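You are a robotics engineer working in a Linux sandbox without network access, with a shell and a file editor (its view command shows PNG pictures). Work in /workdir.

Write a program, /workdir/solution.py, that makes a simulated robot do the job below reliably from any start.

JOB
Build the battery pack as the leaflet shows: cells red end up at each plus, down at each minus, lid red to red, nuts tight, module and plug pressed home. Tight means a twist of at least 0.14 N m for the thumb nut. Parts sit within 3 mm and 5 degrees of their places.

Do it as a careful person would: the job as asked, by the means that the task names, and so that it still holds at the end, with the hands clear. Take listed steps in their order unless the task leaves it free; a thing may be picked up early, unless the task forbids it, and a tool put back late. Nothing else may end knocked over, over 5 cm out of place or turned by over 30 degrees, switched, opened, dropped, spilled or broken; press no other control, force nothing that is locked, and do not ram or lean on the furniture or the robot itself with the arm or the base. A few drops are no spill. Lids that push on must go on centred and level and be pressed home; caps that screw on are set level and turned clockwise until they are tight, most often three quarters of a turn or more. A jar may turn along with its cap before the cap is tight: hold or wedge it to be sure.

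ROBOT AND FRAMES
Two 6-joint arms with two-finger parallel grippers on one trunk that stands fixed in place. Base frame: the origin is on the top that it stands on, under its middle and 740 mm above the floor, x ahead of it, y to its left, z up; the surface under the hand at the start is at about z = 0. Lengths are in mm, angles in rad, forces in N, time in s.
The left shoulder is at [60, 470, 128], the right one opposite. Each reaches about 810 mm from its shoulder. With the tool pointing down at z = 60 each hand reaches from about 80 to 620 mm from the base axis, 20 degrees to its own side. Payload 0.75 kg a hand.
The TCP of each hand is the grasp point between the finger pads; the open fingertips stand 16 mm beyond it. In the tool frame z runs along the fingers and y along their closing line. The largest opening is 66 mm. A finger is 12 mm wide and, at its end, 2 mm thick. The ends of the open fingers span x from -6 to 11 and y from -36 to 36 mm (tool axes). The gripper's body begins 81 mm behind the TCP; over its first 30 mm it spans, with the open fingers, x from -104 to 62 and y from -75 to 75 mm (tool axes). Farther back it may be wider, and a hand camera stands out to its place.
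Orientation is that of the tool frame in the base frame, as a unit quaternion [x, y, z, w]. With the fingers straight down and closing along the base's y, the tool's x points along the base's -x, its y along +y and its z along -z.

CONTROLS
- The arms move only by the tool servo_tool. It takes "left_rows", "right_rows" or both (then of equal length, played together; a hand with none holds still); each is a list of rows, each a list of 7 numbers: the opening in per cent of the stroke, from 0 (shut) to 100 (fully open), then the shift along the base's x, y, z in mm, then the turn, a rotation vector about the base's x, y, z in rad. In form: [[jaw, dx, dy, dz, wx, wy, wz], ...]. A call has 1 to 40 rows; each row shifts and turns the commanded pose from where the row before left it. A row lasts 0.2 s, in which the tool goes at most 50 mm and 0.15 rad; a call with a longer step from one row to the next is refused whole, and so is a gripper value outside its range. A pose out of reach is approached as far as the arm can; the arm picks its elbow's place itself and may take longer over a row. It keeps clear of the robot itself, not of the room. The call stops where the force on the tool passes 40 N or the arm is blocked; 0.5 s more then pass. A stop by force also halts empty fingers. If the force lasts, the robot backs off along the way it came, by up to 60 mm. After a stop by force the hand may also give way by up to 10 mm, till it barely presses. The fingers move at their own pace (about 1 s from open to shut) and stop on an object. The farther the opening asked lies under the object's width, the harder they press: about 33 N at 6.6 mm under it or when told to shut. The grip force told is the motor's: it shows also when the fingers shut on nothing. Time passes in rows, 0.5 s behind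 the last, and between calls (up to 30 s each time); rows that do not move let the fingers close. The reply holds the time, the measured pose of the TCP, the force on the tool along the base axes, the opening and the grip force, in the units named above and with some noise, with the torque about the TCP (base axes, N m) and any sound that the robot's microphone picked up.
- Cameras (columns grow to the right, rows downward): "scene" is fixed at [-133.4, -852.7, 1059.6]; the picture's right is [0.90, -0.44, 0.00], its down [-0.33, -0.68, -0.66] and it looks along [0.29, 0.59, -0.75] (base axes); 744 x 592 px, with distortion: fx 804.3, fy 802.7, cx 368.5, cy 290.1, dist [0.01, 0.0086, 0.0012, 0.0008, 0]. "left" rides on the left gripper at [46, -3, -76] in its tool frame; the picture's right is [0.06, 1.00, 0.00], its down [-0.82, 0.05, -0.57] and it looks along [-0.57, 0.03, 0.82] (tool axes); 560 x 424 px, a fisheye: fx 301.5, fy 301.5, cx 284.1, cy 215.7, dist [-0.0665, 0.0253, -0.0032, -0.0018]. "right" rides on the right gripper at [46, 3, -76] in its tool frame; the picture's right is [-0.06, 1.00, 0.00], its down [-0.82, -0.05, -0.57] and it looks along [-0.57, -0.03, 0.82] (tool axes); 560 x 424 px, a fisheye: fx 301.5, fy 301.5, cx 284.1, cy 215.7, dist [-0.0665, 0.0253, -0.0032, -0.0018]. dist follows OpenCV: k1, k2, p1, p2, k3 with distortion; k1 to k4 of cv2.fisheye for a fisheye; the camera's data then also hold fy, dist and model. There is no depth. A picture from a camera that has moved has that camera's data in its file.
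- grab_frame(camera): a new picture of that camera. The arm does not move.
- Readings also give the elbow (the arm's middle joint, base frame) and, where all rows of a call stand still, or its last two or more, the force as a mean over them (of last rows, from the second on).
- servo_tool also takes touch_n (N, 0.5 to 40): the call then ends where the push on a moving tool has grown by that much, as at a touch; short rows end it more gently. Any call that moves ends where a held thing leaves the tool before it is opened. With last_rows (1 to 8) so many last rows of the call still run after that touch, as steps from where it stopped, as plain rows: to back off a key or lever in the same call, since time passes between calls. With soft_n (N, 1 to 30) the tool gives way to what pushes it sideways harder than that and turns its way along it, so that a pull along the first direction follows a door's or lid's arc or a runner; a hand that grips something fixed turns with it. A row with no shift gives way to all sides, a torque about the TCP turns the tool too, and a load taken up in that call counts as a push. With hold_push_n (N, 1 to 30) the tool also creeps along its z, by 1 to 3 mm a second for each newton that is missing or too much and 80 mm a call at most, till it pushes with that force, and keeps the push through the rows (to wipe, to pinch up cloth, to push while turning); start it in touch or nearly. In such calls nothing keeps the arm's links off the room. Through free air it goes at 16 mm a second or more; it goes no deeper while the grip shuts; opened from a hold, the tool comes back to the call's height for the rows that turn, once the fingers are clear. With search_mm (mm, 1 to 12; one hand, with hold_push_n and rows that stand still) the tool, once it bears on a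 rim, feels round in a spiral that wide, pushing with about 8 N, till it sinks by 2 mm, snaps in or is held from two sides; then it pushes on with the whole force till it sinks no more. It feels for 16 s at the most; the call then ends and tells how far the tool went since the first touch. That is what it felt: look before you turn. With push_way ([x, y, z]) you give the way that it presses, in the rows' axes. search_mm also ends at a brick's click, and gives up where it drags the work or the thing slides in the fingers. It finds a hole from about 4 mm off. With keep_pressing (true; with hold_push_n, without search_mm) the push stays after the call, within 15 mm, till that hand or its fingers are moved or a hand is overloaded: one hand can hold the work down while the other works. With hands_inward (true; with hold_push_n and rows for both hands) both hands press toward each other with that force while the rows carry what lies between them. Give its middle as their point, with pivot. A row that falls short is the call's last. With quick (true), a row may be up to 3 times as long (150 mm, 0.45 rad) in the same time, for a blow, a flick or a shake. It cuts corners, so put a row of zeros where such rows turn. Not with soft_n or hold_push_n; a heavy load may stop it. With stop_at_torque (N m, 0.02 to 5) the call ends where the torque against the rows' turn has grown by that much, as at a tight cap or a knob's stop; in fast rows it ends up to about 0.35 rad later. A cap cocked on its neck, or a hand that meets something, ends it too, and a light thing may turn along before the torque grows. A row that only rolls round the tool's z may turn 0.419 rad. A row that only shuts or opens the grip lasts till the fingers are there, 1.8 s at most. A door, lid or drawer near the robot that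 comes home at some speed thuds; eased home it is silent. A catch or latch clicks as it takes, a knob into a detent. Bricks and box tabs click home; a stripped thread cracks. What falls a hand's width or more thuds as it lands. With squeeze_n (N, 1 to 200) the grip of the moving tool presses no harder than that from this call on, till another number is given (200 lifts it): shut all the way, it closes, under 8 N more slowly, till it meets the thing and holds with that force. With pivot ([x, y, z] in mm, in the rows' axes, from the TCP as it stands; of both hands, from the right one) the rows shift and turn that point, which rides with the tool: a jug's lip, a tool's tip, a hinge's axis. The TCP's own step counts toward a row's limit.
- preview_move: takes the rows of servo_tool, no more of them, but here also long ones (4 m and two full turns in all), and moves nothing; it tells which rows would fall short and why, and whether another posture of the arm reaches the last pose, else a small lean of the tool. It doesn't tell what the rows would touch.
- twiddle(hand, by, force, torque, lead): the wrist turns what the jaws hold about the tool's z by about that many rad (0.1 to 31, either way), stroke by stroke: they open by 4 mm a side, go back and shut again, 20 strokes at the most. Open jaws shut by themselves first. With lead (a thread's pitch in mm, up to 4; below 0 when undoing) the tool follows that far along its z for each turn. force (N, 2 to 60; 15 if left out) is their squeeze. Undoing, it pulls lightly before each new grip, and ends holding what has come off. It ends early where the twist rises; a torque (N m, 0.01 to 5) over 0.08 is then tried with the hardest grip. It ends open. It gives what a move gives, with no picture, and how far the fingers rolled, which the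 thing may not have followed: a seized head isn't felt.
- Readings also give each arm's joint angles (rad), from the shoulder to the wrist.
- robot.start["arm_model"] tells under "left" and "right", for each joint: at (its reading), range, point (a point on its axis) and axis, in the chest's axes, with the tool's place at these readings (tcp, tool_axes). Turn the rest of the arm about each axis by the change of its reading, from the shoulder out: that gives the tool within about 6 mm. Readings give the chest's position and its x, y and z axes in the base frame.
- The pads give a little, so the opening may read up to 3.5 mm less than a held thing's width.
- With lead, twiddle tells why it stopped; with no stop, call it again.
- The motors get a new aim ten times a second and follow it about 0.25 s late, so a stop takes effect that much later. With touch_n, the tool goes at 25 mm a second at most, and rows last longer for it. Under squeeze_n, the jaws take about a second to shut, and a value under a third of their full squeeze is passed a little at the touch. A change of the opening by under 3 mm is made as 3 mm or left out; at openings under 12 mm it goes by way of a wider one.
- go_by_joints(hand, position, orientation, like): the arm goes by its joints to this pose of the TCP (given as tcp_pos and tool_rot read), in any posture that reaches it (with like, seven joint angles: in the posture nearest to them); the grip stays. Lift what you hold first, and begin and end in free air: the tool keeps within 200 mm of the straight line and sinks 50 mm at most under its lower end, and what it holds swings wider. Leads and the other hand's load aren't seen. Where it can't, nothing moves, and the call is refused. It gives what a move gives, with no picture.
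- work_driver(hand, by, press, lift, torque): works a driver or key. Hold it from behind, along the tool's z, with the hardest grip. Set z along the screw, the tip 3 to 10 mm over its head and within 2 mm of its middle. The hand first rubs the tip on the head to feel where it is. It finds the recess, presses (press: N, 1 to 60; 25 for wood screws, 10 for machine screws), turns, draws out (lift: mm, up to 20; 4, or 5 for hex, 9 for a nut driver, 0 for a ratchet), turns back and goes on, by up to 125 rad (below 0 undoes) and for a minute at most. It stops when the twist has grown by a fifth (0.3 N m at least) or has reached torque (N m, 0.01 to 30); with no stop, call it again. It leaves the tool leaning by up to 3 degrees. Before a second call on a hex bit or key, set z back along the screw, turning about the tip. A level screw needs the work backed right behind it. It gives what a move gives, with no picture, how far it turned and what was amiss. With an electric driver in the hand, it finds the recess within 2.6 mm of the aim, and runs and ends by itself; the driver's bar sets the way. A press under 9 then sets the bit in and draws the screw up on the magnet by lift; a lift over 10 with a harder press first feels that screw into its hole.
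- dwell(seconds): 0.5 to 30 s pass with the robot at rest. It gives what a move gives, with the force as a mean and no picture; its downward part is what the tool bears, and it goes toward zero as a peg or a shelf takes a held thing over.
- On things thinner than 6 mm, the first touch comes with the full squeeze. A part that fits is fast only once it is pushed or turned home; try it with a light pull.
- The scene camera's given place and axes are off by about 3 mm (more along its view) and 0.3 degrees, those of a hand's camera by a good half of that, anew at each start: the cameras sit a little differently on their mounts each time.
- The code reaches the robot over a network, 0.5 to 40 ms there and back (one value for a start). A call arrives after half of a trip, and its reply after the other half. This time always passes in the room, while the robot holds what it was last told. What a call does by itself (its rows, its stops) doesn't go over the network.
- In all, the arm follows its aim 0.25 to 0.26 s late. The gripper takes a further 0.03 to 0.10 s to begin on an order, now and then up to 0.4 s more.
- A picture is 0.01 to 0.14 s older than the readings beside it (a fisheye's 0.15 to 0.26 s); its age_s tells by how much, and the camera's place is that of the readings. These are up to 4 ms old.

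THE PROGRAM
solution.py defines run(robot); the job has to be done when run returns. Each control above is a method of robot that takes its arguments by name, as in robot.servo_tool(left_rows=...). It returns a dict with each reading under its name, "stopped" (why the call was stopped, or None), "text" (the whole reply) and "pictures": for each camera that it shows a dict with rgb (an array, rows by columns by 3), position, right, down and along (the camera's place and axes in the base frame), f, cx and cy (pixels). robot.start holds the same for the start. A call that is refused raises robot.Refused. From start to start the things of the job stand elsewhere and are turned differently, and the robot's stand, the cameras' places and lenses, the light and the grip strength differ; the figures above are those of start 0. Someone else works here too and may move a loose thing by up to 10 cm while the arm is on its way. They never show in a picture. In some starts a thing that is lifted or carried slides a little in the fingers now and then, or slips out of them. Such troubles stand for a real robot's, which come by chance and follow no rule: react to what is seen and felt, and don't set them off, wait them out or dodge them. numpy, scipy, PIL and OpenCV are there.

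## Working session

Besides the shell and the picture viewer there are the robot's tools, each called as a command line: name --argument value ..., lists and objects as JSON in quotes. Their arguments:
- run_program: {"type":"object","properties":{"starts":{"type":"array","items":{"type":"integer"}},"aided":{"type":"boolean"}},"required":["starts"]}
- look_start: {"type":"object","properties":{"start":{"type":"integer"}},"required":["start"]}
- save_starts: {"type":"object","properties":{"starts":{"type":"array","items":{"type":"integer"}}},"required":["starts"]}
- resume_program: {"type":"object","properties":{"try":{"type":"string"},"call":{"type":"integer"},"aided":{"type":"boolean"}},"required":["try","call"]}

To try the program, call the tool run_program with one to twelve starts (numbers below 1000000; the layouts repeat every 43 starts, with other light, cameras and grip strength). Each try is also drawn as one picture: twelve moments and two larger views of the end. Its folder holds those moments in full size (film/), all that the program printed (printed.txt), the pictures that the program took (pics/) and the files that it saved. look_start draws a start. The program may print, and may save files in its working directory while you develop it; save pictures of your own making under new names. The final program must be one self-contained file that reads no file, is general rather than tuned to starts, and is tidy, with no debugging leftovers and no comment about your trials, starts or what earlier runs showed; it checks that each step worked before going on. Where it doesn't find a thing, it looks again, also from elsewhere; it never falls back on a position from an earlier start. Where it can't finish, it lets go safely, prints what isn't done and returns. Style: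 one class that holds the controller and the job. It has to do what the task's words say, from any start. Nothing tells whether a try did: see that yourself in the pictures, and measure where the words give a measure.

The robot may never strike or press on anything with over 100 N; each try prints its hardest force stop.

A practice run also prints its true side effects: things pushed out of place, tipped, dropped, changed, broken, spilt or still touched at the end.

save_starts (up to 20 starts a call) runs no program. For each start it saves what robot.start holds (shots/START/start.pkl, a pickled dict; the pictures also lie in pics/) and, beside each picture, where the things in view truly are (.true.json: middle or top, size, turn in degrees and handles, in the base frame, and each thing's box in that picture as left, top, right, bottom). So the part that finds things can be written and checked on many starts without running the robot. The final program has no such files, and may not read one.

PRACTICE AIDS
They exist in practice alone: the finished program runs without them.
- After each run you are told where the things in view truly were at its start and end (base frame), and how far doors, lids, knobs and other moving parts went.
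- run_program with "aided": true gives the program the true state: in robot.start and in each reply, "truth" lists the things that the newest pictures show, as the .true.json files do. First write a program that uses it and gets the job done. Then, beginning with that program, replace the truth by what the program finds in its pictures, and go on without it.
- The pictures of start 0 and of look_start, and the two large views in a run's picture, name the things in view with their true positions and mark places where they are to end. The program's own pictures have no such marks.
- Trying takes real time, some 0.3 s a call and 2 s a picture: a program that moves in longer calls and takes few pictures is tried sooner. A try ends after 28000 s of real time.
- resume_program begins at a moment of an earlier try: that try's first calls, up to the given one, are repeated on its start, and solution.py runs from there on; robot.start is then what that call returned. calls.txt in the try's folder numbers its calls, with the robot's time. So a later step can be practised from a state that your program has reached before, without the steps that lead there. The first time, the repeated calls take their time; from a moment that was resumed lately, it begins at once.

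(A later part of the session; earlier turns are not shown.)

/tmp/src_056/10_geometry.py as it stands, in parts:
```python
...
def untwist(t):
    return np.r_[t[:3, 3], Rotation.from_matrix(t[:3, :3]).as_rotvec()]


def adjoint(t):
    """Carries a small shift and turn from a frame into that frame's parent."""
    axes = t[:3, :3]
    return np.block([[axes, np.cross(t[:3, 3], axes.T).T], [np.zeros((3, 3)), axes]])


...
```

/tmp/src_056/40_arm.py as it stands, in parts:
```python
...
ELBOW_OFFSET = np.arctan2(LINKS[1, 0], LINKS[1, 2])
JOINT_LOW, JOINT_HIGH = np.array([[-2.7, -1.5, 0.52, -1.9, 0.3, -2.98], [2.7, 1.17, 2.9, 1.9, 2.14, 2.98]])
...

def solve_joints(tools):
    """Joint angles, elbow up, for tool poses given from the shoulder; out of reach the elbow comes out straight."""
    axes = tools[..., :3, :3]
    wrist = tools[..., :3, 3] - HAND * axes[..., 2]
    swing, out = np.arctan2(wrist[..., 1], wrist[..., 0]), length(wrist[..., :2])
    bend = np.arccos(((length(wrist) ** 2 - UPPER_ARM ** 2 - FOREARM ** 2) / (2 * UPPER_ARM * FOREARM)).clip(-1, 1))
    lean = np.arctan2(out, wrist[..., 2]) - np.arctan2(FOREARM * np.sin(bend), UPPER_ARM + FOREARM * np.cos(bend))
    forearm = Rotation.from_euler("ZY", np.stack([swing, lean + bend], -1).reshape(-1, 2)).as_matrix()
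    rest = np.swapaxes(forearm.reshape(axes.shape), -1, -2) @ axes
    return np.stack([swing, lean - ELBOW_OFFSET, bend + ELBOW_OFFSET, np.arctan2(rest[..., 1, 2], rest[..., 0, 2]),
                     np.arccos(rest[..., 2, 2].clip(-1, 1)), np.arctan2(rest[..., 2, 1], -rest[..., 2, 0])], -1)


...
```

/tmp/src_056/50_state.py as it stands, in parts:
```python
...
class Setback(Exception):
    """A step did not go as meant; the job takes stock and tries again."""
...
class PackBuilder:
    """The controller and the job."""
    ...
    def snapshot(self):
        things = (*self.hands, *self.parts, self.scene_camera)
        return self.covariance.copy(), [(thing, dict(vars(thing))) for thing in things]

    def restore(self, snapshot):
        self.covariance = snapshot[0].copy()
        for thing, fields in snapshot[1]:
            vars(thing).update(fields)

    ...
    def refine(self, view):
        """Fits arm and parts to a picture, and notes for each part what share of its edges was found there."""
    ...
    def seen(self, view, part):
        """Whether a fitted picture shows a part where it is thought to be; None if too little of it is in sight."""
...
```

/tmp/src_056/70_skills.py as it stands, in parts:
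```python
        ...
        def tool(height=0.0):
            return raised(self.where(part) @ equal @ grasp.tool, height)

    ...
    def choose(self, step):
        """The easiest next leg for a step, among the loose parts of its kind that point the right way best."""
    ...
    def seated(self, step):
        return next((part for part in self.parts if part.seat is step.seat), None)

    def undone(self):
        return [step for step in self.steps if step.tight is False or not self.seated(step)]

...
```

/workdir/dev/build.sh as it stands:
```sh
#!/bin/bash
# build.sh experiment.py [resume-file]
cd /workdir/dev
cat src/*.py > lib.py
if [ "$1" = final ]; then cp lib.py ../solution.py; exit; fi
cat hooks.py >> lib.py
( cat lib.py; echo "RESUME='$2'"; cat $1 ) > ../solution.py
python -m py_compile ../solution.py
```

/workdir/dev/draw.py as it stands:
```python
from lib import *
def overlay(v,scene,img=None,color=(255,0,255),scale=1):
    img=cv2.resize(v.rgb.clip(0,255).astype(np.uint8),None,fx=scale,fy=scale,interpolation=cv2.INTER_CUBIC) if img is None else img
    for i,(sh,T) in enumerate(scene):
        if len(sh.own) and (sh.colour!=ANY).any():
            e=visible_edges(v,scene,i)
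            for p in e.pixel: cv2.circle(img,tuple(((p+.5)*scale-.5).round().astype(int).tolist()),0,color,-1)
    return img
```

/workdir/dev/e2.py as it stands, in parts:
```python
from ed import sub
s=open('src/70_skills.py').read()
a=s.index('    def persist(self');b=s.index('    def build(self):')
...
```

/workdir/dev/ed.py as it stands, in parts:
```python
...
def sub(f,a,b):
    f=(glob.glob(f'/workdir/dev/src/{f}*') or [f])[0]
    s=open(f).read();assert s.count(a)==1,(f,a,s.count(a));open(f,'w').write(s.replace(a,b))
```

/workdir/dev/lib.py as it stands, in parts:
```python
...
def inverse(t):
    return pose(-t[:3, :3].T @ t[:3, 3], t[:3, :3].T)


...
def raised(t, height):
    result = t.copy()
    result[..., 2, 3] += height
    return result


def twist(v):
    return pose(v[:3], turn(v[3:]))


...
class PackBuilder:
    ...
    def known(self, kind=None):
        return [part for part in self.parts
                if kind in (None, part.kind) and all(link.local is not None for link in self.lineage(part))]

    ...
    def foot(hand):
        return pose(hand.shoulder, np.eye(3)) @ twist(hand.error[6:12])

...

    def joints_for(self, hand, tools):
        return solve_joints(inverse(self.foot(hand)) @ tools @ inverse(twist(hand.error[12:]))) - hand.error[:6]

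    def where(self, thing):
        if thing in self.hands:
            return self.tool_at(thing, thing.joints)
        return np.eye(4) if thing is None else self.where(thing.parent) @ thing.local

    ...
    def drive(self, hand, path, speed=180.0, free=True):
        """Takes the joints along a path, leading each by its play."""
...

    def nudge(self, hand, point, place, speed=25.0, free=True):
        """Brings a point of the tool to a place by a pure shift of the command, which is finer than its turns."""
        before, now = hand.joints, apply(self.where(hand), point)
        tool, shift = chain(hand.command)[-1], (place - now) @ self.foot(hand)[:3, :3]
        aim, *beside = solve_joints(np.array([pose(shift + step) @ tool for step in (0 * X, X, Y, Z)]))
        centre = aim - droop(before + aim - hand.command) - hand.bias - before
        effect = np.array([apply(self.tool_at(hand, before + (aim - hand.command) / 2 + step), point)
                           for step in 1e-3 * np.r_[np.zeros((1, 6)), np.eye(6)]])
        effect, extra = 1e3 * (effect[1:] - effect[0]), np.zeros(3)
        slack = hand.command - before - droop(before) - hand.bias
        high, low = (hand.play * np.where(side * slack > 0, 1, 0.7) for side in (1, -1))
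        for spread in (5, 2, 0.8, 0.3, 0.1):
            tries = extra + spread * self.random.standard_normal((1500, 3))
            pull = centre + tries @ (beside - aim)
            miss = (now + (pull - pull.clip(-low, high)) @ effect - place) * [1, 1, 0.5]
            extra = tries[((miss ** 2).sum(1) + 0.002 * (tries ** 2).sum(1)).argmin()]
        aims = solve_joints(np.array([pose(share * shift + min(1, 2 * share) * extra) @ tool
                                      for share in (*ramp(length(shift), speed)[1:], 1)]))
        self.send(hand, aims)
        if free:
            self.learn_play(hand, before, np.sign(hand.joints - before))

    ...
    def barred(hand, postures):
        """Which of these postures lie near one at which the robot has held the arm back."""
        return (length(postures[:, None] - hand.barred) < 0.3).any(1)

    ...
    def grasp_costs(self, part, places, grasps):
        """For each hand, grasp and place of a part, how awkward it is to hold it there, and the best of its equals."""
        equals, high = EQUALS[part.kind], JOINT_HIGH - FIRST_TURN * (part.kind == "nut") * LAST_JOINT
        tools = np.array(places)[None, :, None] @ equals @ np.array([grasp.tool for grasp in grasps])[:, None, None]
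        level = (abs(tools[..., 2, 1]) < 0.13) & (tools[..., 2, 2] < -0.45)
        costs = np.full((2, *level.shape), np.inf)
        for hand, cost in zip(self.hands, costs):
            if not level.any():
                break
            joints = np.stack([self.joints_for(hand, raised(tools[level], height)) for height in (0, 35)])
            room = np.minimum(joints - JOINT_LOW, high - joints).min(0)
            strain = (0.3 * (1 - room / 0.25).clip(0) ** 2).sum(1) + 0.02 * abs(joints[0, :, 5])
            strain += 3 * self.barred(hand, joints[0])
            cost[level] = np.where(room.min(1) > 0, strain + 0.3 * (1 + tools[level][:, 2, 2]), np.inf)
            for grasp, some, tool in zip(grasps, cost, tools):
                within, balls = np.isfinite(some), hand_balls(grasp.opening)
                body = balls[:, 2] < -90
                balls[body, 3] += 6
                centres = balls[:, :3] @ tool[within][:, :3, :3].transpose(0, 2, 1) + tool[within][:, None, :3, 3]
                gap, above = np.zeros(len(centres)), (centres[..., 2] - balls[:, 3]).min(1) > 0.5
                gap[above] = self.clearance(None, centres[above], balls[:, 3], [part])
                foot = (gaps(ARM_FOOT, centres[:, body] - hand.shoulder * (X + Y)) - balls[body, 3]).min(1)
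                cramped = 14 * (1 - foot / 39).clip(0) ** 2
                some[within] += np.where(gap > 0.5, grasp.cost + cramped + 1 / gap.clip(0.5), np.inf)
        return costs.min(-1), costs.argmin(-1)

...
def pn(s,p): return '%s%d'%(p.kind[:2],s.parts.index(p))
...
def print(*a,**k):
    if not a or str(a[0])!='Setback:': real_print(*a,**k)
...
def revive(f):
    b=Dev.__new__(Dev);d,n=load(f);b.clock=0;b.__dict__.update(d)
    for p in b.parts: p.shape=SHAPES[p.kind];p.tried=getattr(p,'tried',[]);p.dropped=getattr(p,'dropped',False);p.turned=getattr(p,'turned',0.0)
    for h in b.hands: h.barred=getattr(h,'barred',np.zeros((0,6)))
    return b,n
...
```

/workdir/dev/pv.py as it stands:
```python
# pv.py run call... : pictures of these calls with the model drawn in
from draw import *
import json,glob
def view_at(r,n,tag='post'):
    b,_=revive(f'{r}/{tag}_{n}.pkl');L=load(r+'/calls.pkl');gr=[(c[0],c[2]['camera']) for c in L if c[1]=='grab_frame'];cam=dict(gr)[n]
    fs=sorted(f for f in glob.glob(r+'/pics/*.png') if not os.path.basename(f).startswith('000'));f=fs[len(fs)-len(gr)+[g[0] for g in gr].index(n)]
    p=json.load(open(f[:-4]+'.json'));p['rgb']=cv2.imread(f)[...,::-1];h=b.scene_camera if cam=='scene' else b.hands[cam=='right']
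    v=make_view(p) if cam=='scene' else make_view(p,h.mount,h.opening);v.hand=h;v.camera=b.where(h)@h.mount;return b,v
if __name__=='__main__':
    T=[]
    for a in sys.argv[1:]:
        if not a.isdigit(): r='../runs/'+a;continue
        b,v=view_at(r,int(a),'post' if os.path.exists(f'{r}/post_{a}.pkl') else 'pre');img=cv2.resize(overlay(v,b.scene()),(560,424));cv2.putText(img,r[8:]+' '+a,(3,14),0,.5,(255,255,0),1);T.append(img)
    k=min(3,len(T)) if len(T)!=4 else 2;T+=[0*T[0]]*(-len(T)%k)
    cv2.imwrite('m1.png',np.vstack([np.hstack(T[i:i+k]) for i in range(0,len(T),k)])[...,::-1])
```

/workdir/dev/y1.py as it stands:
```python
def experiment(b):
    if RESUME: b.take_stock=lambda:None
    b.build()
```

```bash
cd /workdir/dev; export OMP_NUM_THREADS=1; python - <<'E'
from ed import sub
sub('40','''def solve_joints(tools):
    """Joint angles, elbow up, for tool poses given from the shoulder; out of reach the elbow comes out straight."""
''','''def solve_joints(tools, least_bend=0.0):
    """Joint angles, elbow up, for tool poses given from the shoulder; out of reach the elbow is bent least."""
''')
sub('40','''    lean = np.arctan2(out, wrist''','''    bend = np.maximum(bend, least_bend)
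    lean = np.arctan2(out, wrist''')
sub('50','''    def joints_for(self, hand, tools):
        return solve_joints(inverse(self.foot(hand)) @ tools @ inverse(twist(hand.error[12:]))) - hand.error[:6]
''','''    def joints_for(self, hand, tools, least_bend=0.0):
        tools = inverse(self.foot(hand)) @ tools @ inverse(twist(hand.error[12:]))
        return solve_joints(tools, least_bend) - hand.error[:6]
''')
sub('55','''    def nudge(self''','''    def rise(self, hand, height, free=True):
        """Lifts the tool straight up; at the end of its reach the arm draws in as it goes."""
        tools = np.array([raised(self.where(hand), step) for step in np.linspace(0, height, 2 + int(height / 10))[1:]])
        low, high = np.minimum(JOINT_LOW - 0.12, hand.joints), np.maximum(JOINT_HIGH, hand.joints)
        self.drive(hand, self.joints_for(hand, tools, low[2] + hand.error[2] - ELBOW_OFFSET).clip(low, high), 60, free)

    def nudge(self''')
import re
s=open('src/70_skills.py').read()
s,n=re.subn(r'self\.glide\(hand, raised\(self\.where\(hand\), (\w+)\)',r'self.rise(hand, \1',s);print(n)
open('src/70_skills.py','w').write(s)
sub('60','''            strain += 3 * self.barred(hand, joints[0])
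''','''            strain += 3 * self.barred(hand, joints[0]) + STRETCH * (1 - (joints[1, :, 2] - JOINT_LOW[2]) / 0.25).clip(0) ** 2
''')
E
echo "STRETCH=4" >> src/40_arm.py; grep -n "self.rise" src/*; ./build.sh y1.py
cat > t19.py <<'E'
# how a heavier cost of a stretched arm changes the choices
import lib
from lib import *
import glob,sys
def desc(b,l): 
    j=[b.joints_for(l.hand,raised(w@e@l.grasp.tool,35))[2] for w,e in((b.where(l.part),l.first),(b.where(l.seat.parent)@l.seat.local,l.last))]
    return '%s %s %.2f %s c%.2f j%.2f %.2f'%(pn(b,l.part),l.hand.name[0],l.grasp.tool[2,2],'direct' if l.seat.parent else 'relay',l.cost,*j),min(j)
class Q:
    def say(s,*a): pass
n=0
for d in sorted(glob.glob('../runs/%s_*'%sys.argv[1])):
    for f in glob.glob(d+'/ck_*.pkl'):
        b,k=revive(f);b.robot=Q();b.inspect=lambda p:None
        if not b.undone() or b.seated(b.undone()[0]) or len(b.known())<14: continue
        st=b.undone()[0];out=[]
        try:
            for w in (0,4):
                lib.STRETCH=w;b.random=np.random.default_rng(1);l=b.choose(st)
                if not l: break
                t,j=desc(b,l);out.append(t)
                if w==0: n+=1
                if j>0.77: break
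        except Setback as e: out.append(str(e))
        if len(out)>1: print(d[-3:],k,' -> '.join(out),flush=True)
print(n)
E
(timeout 500 python t19.py 055 > /tmp/a.txt 2>&1 &  timeout 500 python t19.py 056 > /tmp/b.txt 2>&1; wait); cat /tmp/a.txt /tmp/b.txt
```

```text
6
src/70_skills.py:64:        self.rise(hand, lift)
src/70_skills.py:144:            self.rise(hand, 9, free=False)
src/70_skills.py:186:        self.rise(hand, 40)
src/70_skills.py:258:        self.rise(hand, 35)
src/70_skills.py:329:                self.rise(hand, 40, free=False)
src/70_skills.py:346:        self.rise(hand, 50)
142 271 nu10 l -1.00 direct c0.37 j0.58 1.72 -> nu10 r -1.00 relay c1.72 j1.35 0.76
144 246 li9 l -0.97 direct c0.46 j0.61 1.57 -> li9 l -0.97 direct c0.84 j0.85 1.47
144 201 sp8 r -1.00 direct c0.80 j2.04 0.58 -> sp8 r -1.00 direct c2.17 j2.11 0.85
145 73 ce7 l 0.00 relay c3.80 j2.50 0.76 -> ce7 l 0.00 relay c3.80 j2.50 0.76
145 213 sp8 l -0.97 direct c0.51 j0.59 1.75 -> sp8 l -0.97 direct c0.82 j0.85 1.69
147 414 nu10 l -1.00 direct c0.30 j0.65 1.84 -> nu10 l -1.00 direct c1.17 j0.65 1.84
149 172 ce3 r 0.98 direct c0.33 j0.62 1.57 -> ce3 l 0.91 direct c0.40 j2.21 0.77
149 290 nu11 r -1.00 direct c0.23 j1.94 0.67 -> nu11 r -1.00 direct c0.78 j1.94 0.68
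149 580 mo12 l -0.97 direct c0.91 j2.53 0.55 -> mo12 l -0.87 direct c1.09 j2.65 0.98
149 206 ce6 r 0.98 direct c0.35 j0.59 1.74 -> ce6 r 0.91 direct c0.38 j1.04 1.90
149 61 ce4 l -0.98 direct c0.36 j2.14 0.67 -> ce4 l -0.91 direct c0.41 j2.25 0.98
149 217 ce6 r 0.98 direct c0.11 j0.19 1.74 -> ce6 r 0.98 direct c0.11 j0.19 1.74
151 410 nu11 l -0.26 relay c3.81 j0.67 1.01 -> nu11 r -0.26 relay c3.95 j0.94 0.94
169
154 267 li9 r -1.00 direct c0.19 j2.27 0.76 -> li9 r -1.00 direct c0.20 j2.27 0.76
154 256 li9 r -1.00 direct c0.18 j2.12 0.76 -> li9 r -1.00 direct c0.19 j2.12 0.76
155 239 li9 r -0.97 direct c1.08 j2.36 0.56 -> li9 r -1.00 relay c1.78 j2.09 1.71
155 211 sp8 l -1.00 direct c0.33 j0.76 1.50 -> sp8 l -1.00 direct c0.33 j0.76 1.50
155 451 nu10 l -1.00 direct c0.12 j0.76 1.58 -> nu10 l -1.00 direct c0.12 j0.76 1.58
156 98 ce6 r 1.00 direct c0.19 j0.72 1.15 -> ce6 r 1.00 direct c0.20 j0.77 1.15
156 40 ce5 l -1.00 direct c0.29 j1.79 0.76 -> ce5 r -0.98 direct c0.29 j0.98 1.39
157 191 sp8 r -1.00 direct c0.11 j2.11 0.74 -> sp8 r -1.00 direct c0.15 j2.11 0.81
157 218 li9 r -1.00 direct c0.25 j2.04 0.75 -> li9 r -1.00 direct c0.26 j2.04 0.75
158 73 ce6 l -0.71 direct c2.47 j1.92 0.60 -> ce6 l 0.00 relay c3.82 j2.06 0.80
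159 177 ce4 l 1.00 direct c0.21 j1.75 0.69 -> ce5 l 0.98 direct c0.30 j2.05 0.82
159 12 ce3 l -0.98 direct c0.28 j1.53 0.73 -> ce3 r -0.98 direct c0.29 j0.93 1.67
159 152 ce2 l 1.00 direct c0.18 j1.50 0.71 -> ce2 r 0.98 direct c0.22 j0.81 1.60
159 418 nu10 r -1.00 direct c0.17 j2.16 0.72 -> nu10 r -1.00 direct c0.20 j2.16 0.75
159 206 ce5 l 0.98 direct c0.25 j1.72 0.70 -> ce5 l 0.98 direct c0.30 j2.06 0.79
161 207 sp8 r -1.00 direct c0.22 j2.24 0.66 -> sp8 r -0.97 direct c0.24 j2.11 1.10
162 215 sp8 r -1.00 direct c0.15 j2.15 0.70 -> sp8 r -1.00 direct c0.51 j2.15 0.70
162 241 sp8 r -1.00 direct c0.15 j2.16 0.69 -> sp8 r -1.00 direct c0.55 j2.16 0.69
163 439 nu10 r -1.00 relay c1.77 j0.72 0.88 -> nu10 r -0.97 relay c1.80 j1.15 1.30
165 449 nu10 r -1.00 direct c0.50 j1.05 0.52 -> nu10 r -1.00 relay c1.73 j1.05 1.76
168
```

```bash
cd /workdir/dev; export OMP_NUM_THREADS=1; sed -i '/^STRETCH=4$/d' src/40_arm.py; python - <<'E'
from ed import sub
sub('60','''            strain += 3 * self.barred(hand, joints[0]) + STRETCH * (1 - (joints[1, :, 2] - JOINT_LOW[2]) / 0.25).clip(0) ** 2
''','''            stretch = (1 - (joints[1, :, 2] - JOINT_LOW[2]) / 0.25).clip(0)
            strain += 3 * self.barred(hand, joints[0]) + 2.5 * stretch ** 2
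''')
E
sed -n '/def refine/,/def search/p' src/50_state.py; sed -n '/def snapshot/,/def set_joints/p' src/50_state.py
python - <<'E'
# match of held parts against the outcome of the first lowering
import glob,re,numpy as np
R={}
for d in sorted(glob.glob('../runs/05[0-6]_*/log.txt')):
    part=None
    for l in open(d):
        w=l.split()
        if len(w)<3: continue
        if w[1]=='choose' and len(w)>6 and w[6]=='direct': part=w[2];ms=[];first=True
        elif w[1]=='choose': part=None
        if part and w[1]=='seen' and w[2]==part: ms.append(float(w[3]))
        if part and w[1] in('lower','thread','press') and first and ms:
            first=False;R.setdefault(part[:2],[]).append((ms[min(len(ms)-1,2)],ms[-1],w[2]=='True'))
for k,v in R.items():
    v=np.array(v);print(k,len(v),np.percentile(v[:,0],[2,10,50,90]).round(2),[(lo,int(m.sum()),round(v[m,2].mean(),2)) for lo,hi in((0,.45),(.45,.55),(.55,.65),(.65,.75),(.75,1.1)) for m in [(v[:,0]>=lo)&(v[:,0]<hi)] if m.any()])
E
```

```text
    def refine(self, view):
        """Fits arm and parts to a picture, and notes for each part what share of its edges was found there."""
        def change_by(step):
            change[:] += step
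            self.correct(step)
            view.camera = self.where(view.hand) @ view.hand.mount

        change, (values, vectors) = np.zeros(len(self.covariance)), np.linalg.eigh(self.covariance)
        change_by(0 * change)
        for part in self.parts:
            part.match = None
        parts = [part for part in self.known() if in_range(view, self.where(part)[:3, 3])]
        root = vectors * np.sqrt(values.clip(0))
        edges = self.edges_in(view, parts)
        for group in [parts, *[[part] for part in parts]]:
            for scale in (1.0, 0.3):
                step, rest = self.search(view, {part: edges[part] for part in group if part in edges}, scale * root)
                if step is None:
                    break
                change_by(step)
                edges = {part: found for part, found in edges.items() if part not in group}
                edges.update(self.edges_in(view, group))
                searched = rest / scale
            if group is parts and (step is not None or scale < 1):
                root = searched
        covariance = self.covariance
        for reach in (4, 2, 2):
            step, covariance = self.settle(view, edges, change, reach)
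            change_by(step)
            if reach == 4:
                edges = self.edges_in(view, parts)
            else:
                edges = {part: found for part, found in edges.items() if part.match > 0.25}
        self.covariance = (covariance + covariance.T) / 2

    def search(self, view, edges, root):
    def snapshot(self):
        things = (*self.hands, *self.parts, self.scene_camera)
        return self.covariance.copy(), [(thing, dict(vars(thing))) for thing in things]

    def restore(self, snapshot):
        self.covariance = snapshot[0].copy()
        for thing, fields in snapshot[1]:
            vars(thing).update(fields)

    def set_joints(self, hand, joints):
ce 340 [0.58 0.71 0.85 0.9 ] [(0, 1, np.float64(0.0)), (0.45, 3, np.float64(1.0)), (0.55, 12, np.float64(0.83)), (0.65, 41, np.float64(0.63)), (0.75, 283, np.float64(0.72))]
sp 57 [0.65 0.73 0.78 0.81] [(0, 1, np.float64(0.0)), (0.55, 1, np.float64(1.0)), (0.65, 12, np.float64(0.75)), (0.75, 43, np.float64(0.88))]
li 57 [0.58 0.62 0.69 0.73] [(0.55, 14, np.float64(0.79)), (0.65, 40, np.float64(0.82)), (0.75, 3, np.float64(0.67))]
nu 110 [0.78 0.86 0.98 1.  ] [(0.65, 1, np.float64(1.0)), (0.75, 109, np.float64(0.94))]
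mo 54 [0.58 0.68 0.75 0.96] [(0, 1, np.float64(1.0)), (0.55, 4, np.float64(0.75)), (0.65, 19, np.float64(0.84)), (0.75, 30, np.float64(0.87))]
pl 54 [0.68 0.72 0.9  0.99] [(0.65, 7, np.float64(0.86)), (0.75, 47, np.float64(0.74))]
```

```bash
cd /workdir/dev; export OMP_NUM_THREADS=1; ./build.sh y1.py; cat > t20.py <<'E'
# matches of a held part for each slide
from pv import *
import re
class Q:
    n=0
    def say(s,*a): pass
def trial(d,n):
    b,v=view_at(d,n,'pre');b.robot=Q();hand=v.hand;part=hand.held
    if not part: return
    before=b.snapshot();L0=part.local;out=[]
    for slide in (0.15,1.5,5,12):
        b.restore(before)
        spread = adjoint(inverse(part.local)) @ np.diag([1, 0.05, 1, 0.002, 0.025, 0.002]) * slide
        spread[5] *= part.kind not in ("cell", "nut")
        b.covariance[part.slot, part.slot] += spread @ spread.T
        PackBuilder.refine(b,v);t=untwist(part.local@inverse(L0))
        out.append('%.2f (%.1f %.1f %.0f)'%(part.match or 0,t[0],t[2],57*t[4]))
    print(d[-12:],n,part.kind,'%.2f'%hand.match,' | '.join(out),flush=True)
if sys.argv[1]=='low':
    for d in sorted(glob.glob('../runs/05[2-6]_*')):
        if not os.path.exists(d+'/log.txt'): continue
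        part=None;held=False
        for l in open(d+'/log.txt'):
            w=l.split()
            if len(w)<3: continue
            if w[1]=='choose': part=w[2];held=False
            if w[1]=='set_jaw': held=True
            if held and w[1]=='seen' and w[2]==part:
                held=False
                if float(w[3])<0.6: trial(d,int(w[0]))
else:
    for n in sys.argv[2:]: trial('../runs/'+sys.argv[1],int(n))
E
python t20.py 056_start165 27 29 32; timeout 500 python t20.py low
```

```text
056_start165 27 cell 0.50 0.44 (-0.2 -0.1 2) | 0.84 (2.0 0.5 -0) | 0.45 (0.7 -2.0 2) | 0.44 (0.7 -2.2 2)
056_start165 29 cell 0.44 0.42 (-0.0 -0.0 0) | 0.43 (-0.1 0.1 0) | 0.44 (-0.7 1.3 0) | 0.42 (2.0 -4.6 -0)
056_start165 32 cell 0.42 0.33 (-0.0 -0.0 -0) | 0.23 (-0.0 0.0 -0) | 0.19 (-0.0 0.0 -0) | 0.54 (8.7 -14.6 -5)
052_start112 112 cell 0.50 0.58 (-0.3 -0.8 0) | 0.59 (-0.3 -0.9 1) | 0.57 (-0.3 -0.9 1) | 0.58 (-0.3 -0.9 1)
052_start112 239 spacer 0.50 0.34 (1.9 0.4 2) | 0.36 (2.2 0.2 3) | 0.35 (2.3 0.1 3) | 0.36 (2.3 0.1 3)
052_start114 100 cell 0.50 0.55 (0.2 -0.3 -0) | 0.64 (-0.1 1.2 3) | 0.54 (0.1 0.1 0) | 0.63 (0.5 -1.2 -1)
052_start116 59 cell 0.50 0.48 (-0.6 -0.5 0) | 0.44 (-0.6 -0.6 0) | 0.54 (-0.4 -1.1 0) | 0.53 (-0.5 -0.8 0)
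052_start116 627 module 0.50 0.37 (-0.9 -1.4 1) | 0.66 (-2.0 -1.8 0) | 0.67 (-2.0 -1.9 0) | 0.67 (-2.0 -1.9 0)
052_start119 97 cell 0.50 0.58 (-0.6 -0.2 1) | 0.59 (-0.8 -0.3 1) | 0.58 (-0.8 -0.3 2) | 0.58 (-0.8 -0.3 2)
052_start119 117 cell 0.50 0.56 (0.1 -0.1 0) | 0.51 (0.1 0.9 5) | 0.51 (0.1 1.0 5) | 0.53 (0.3 -0.5 0)
053_start115 649 plug 0.50 0.59 (-1.3 -0.4 1) | 0.60 (-1.3 -0.6 1) | 0.59 (-1.3 -0.7 1) | 0.60 (-1.3 -0.7 2)Traceback (most recent call last):
  File "/workdir/dev/t20.py", line 30, in <module>
    if float(w[3])<0.6: trial(d,int(w[0]))
                        ~~~~~^^^^^^^^^^^^^
  File "/workdir/dev/t20.py", line 8, in trial
    b,v=view_at(d,n,'pre');b.robot=Q();hand=v.hand;part=hand.held
                                                        ^^^^^^^^^
AttributeError: 'Record' object has no attribute 'held'
```

```bash
cd /workdir/dev; export OMP_NUM_THREADS=1; python - <<'E'
import glob,re,numpy as np
R={}
for d in sorted(glob.glob('../runs/05[0-6]_*/log.txt')+glob.glob('../runs/04[68]_*/log.txt')):
    part=None
    for l in open(d):
        w=l.replace('[',' ').replace(']',' ').split()
        if len(w)<3: continue
        if w[1]=='choose': part=w[2] if len(w)>6 and w[6]=='direct' else None
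        if w[1]=='nudge': last=w
        if part and w[1]=='lower': R.setdefault(part[:2],[]).append((w[2]=='True',float(w[3]),float(w[4]),float(last[4]),float(last[8]),d[8:20],w[0]))
for k,v in R.items():
    a=np.array([x[:5] for x in v],float);ok=a[:,0]>0
    print(k,ok.sum(),'ok height',np.percentile(a[ok,2],[10,50,90,99]).round(1),'fails',np.histogram(a[~ok,2],[0,3,4,5,6,7,8,10,12,15,20,40])[0])
    print('   ',[x[1:] for x in v if not x[0] and x[2]<8])
E
```

```text
ce 480 ok height [0.2 0.7 1.7 3. ] fails [  0   9   3   1   0   1   2  16 207  40   0]
    [(0.9, 3.9, 5.6, 3.0, '050_start102', '115'), (0.2, 3.9, 5.7, 1.0, '050_start105', '40'), (1.4, 3.9, 5.5, 2.0, '050_start110', '158'), (1.3, 3.5, 5.4, 9.0, '053_start57/', '90'), (1.0, 3.5, 5.3, 5.0, '053_start57/', '108'), (0.9, 3.4, 5.3, 7.0, '053_start57/', '122'), (2.5, 4.5, 4.7, 5.0, '055_start143', '92'), (0.9, 4.0, 5.7, 9.0, '055_start143', '116'), (1.0, 3.3, 5.2, 6.0, '055_start143', '133'), (1.3, 5.3, 7.1, 2.0, '055_start149', '48'), (1.0, 4.0, 5.7, 8.0, '056_start158', '96'), (0.8, 3.1, 5.0, 9.0, '056_start158', '109'), (1.7, 3.9, 5.7, 10.0, '056_start165', '74'), (1.3, 7.4, 9.0, 16.0, '056_start165', '85')]
sp 79 ok height [1.1 1.6 2.6 3.2] fails [ 0  1  2  1  0  0  1  5  5  1 24]
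    [(0.2, 3.8, 4.5, 2.0, '046_start66/', '240'), (0.2, 4.0, 4.0, 4.0, '046_start72/', '234'), (0.3, 4.8, 4.5, 3.0, '053_start84/', '313'), (0.2, 5.2, 4.9, 4.0, '056_start156', '214')]
li 79 ok height [1.1 1.7 2.5 3. ] fails [ 0  1  2  1  0  0  0  0  2 27  0]
    [(0.6, 4.3, 4.8, 4.0, '046_start73/', '278'), (0.5, 5.6, 4.8, 4.0, '046_start74/', '224'), (0.3, 3.5, 3.8, 5.0, '056_start161', '264'), (1.1, 4.0, 4.6, 4.0, '056_start164', '246')]
```

```bash
cd /workdir/dev; export OMP_NUM_THREADS=1; python - <<'E'
from ed import sub
sub('70','''        """Looks at the held part, which may have slid in the fingers."""''','''        """Looks at the held part, which may have slid in the fingers; a longer slide must fit the picture better."""''')
sub('70','''        before = self.snapshot()
        for slide in (0.15, 1.5, 5, 12):
''','''        before, fits = self.snapshot(), []
        for slide, doubt in ((0.15, 0), (1.5, 0.08), (2.5, 0.09), (5, 0.1), (12, 0.14)):
''')
sub('70','''            if self.seen(view, part) and part.match > hand.match * (0.85 if slide < 1 else 0.7 if slide < 10 else 0):
                hand.match = part.match
                return view
        self.restore(before)
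        raise Setback(f"the {part.kind} sits askew in the fingers")
''','''            if self.seen(view, part):
                fits.append((part.match - doubt, self.snapshot()))
                if part.match > 0.85 * hand.match:
                    break
        self.restore(max(fits, key=lambda fit: fit[0])[1] if fits else before)
        if not fits:
            raise Setback(f"the {part.kind} sits askew in the fingers")
        hand.match, view.camera = part.match, self.where(hand) @ hand.mount
        return view
''')
sub('70','hand.held, hand.match = part, 0.5','hand.held, hand.match = part, 0.8')
sub('70','''                if leg.seat.parent:
                    return False
''','''                if leg.seat.parent and height > 0:
                    return False
''')
sub('70','(3.5 if leg.seat.parent else 7)','(5.5 if leg.seat.parent else 7)')
E
./build.sh y1.py; awk 'length>120' src/*; sed -n '/def correct/,/def snapshot/p;/def confirm/,$p' src/50_state.py src/65_find.py | head -60
```

```text
    def correct(self, change):
        for hand in self.hands:
            hand.error = hand.error + change[hand.slot]
        for thing in (self.scene_camera, *self.known()):
            thing.local = thing.local @ twist(change[thing.slot])

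    def snapshot(self):
    def confirm(self, view, part):
        """Makes sure that a part and what bears it are where they are thought to be."""
        for link in self.lineage(part):
            if self.seen(view, link) is False and (link.parent or not self.follow(view, link)):
                self.lose(link)
                link.dropped = True
                self.discover(view)
                raise Setback(f"the {link.kind} is not where it was")
```

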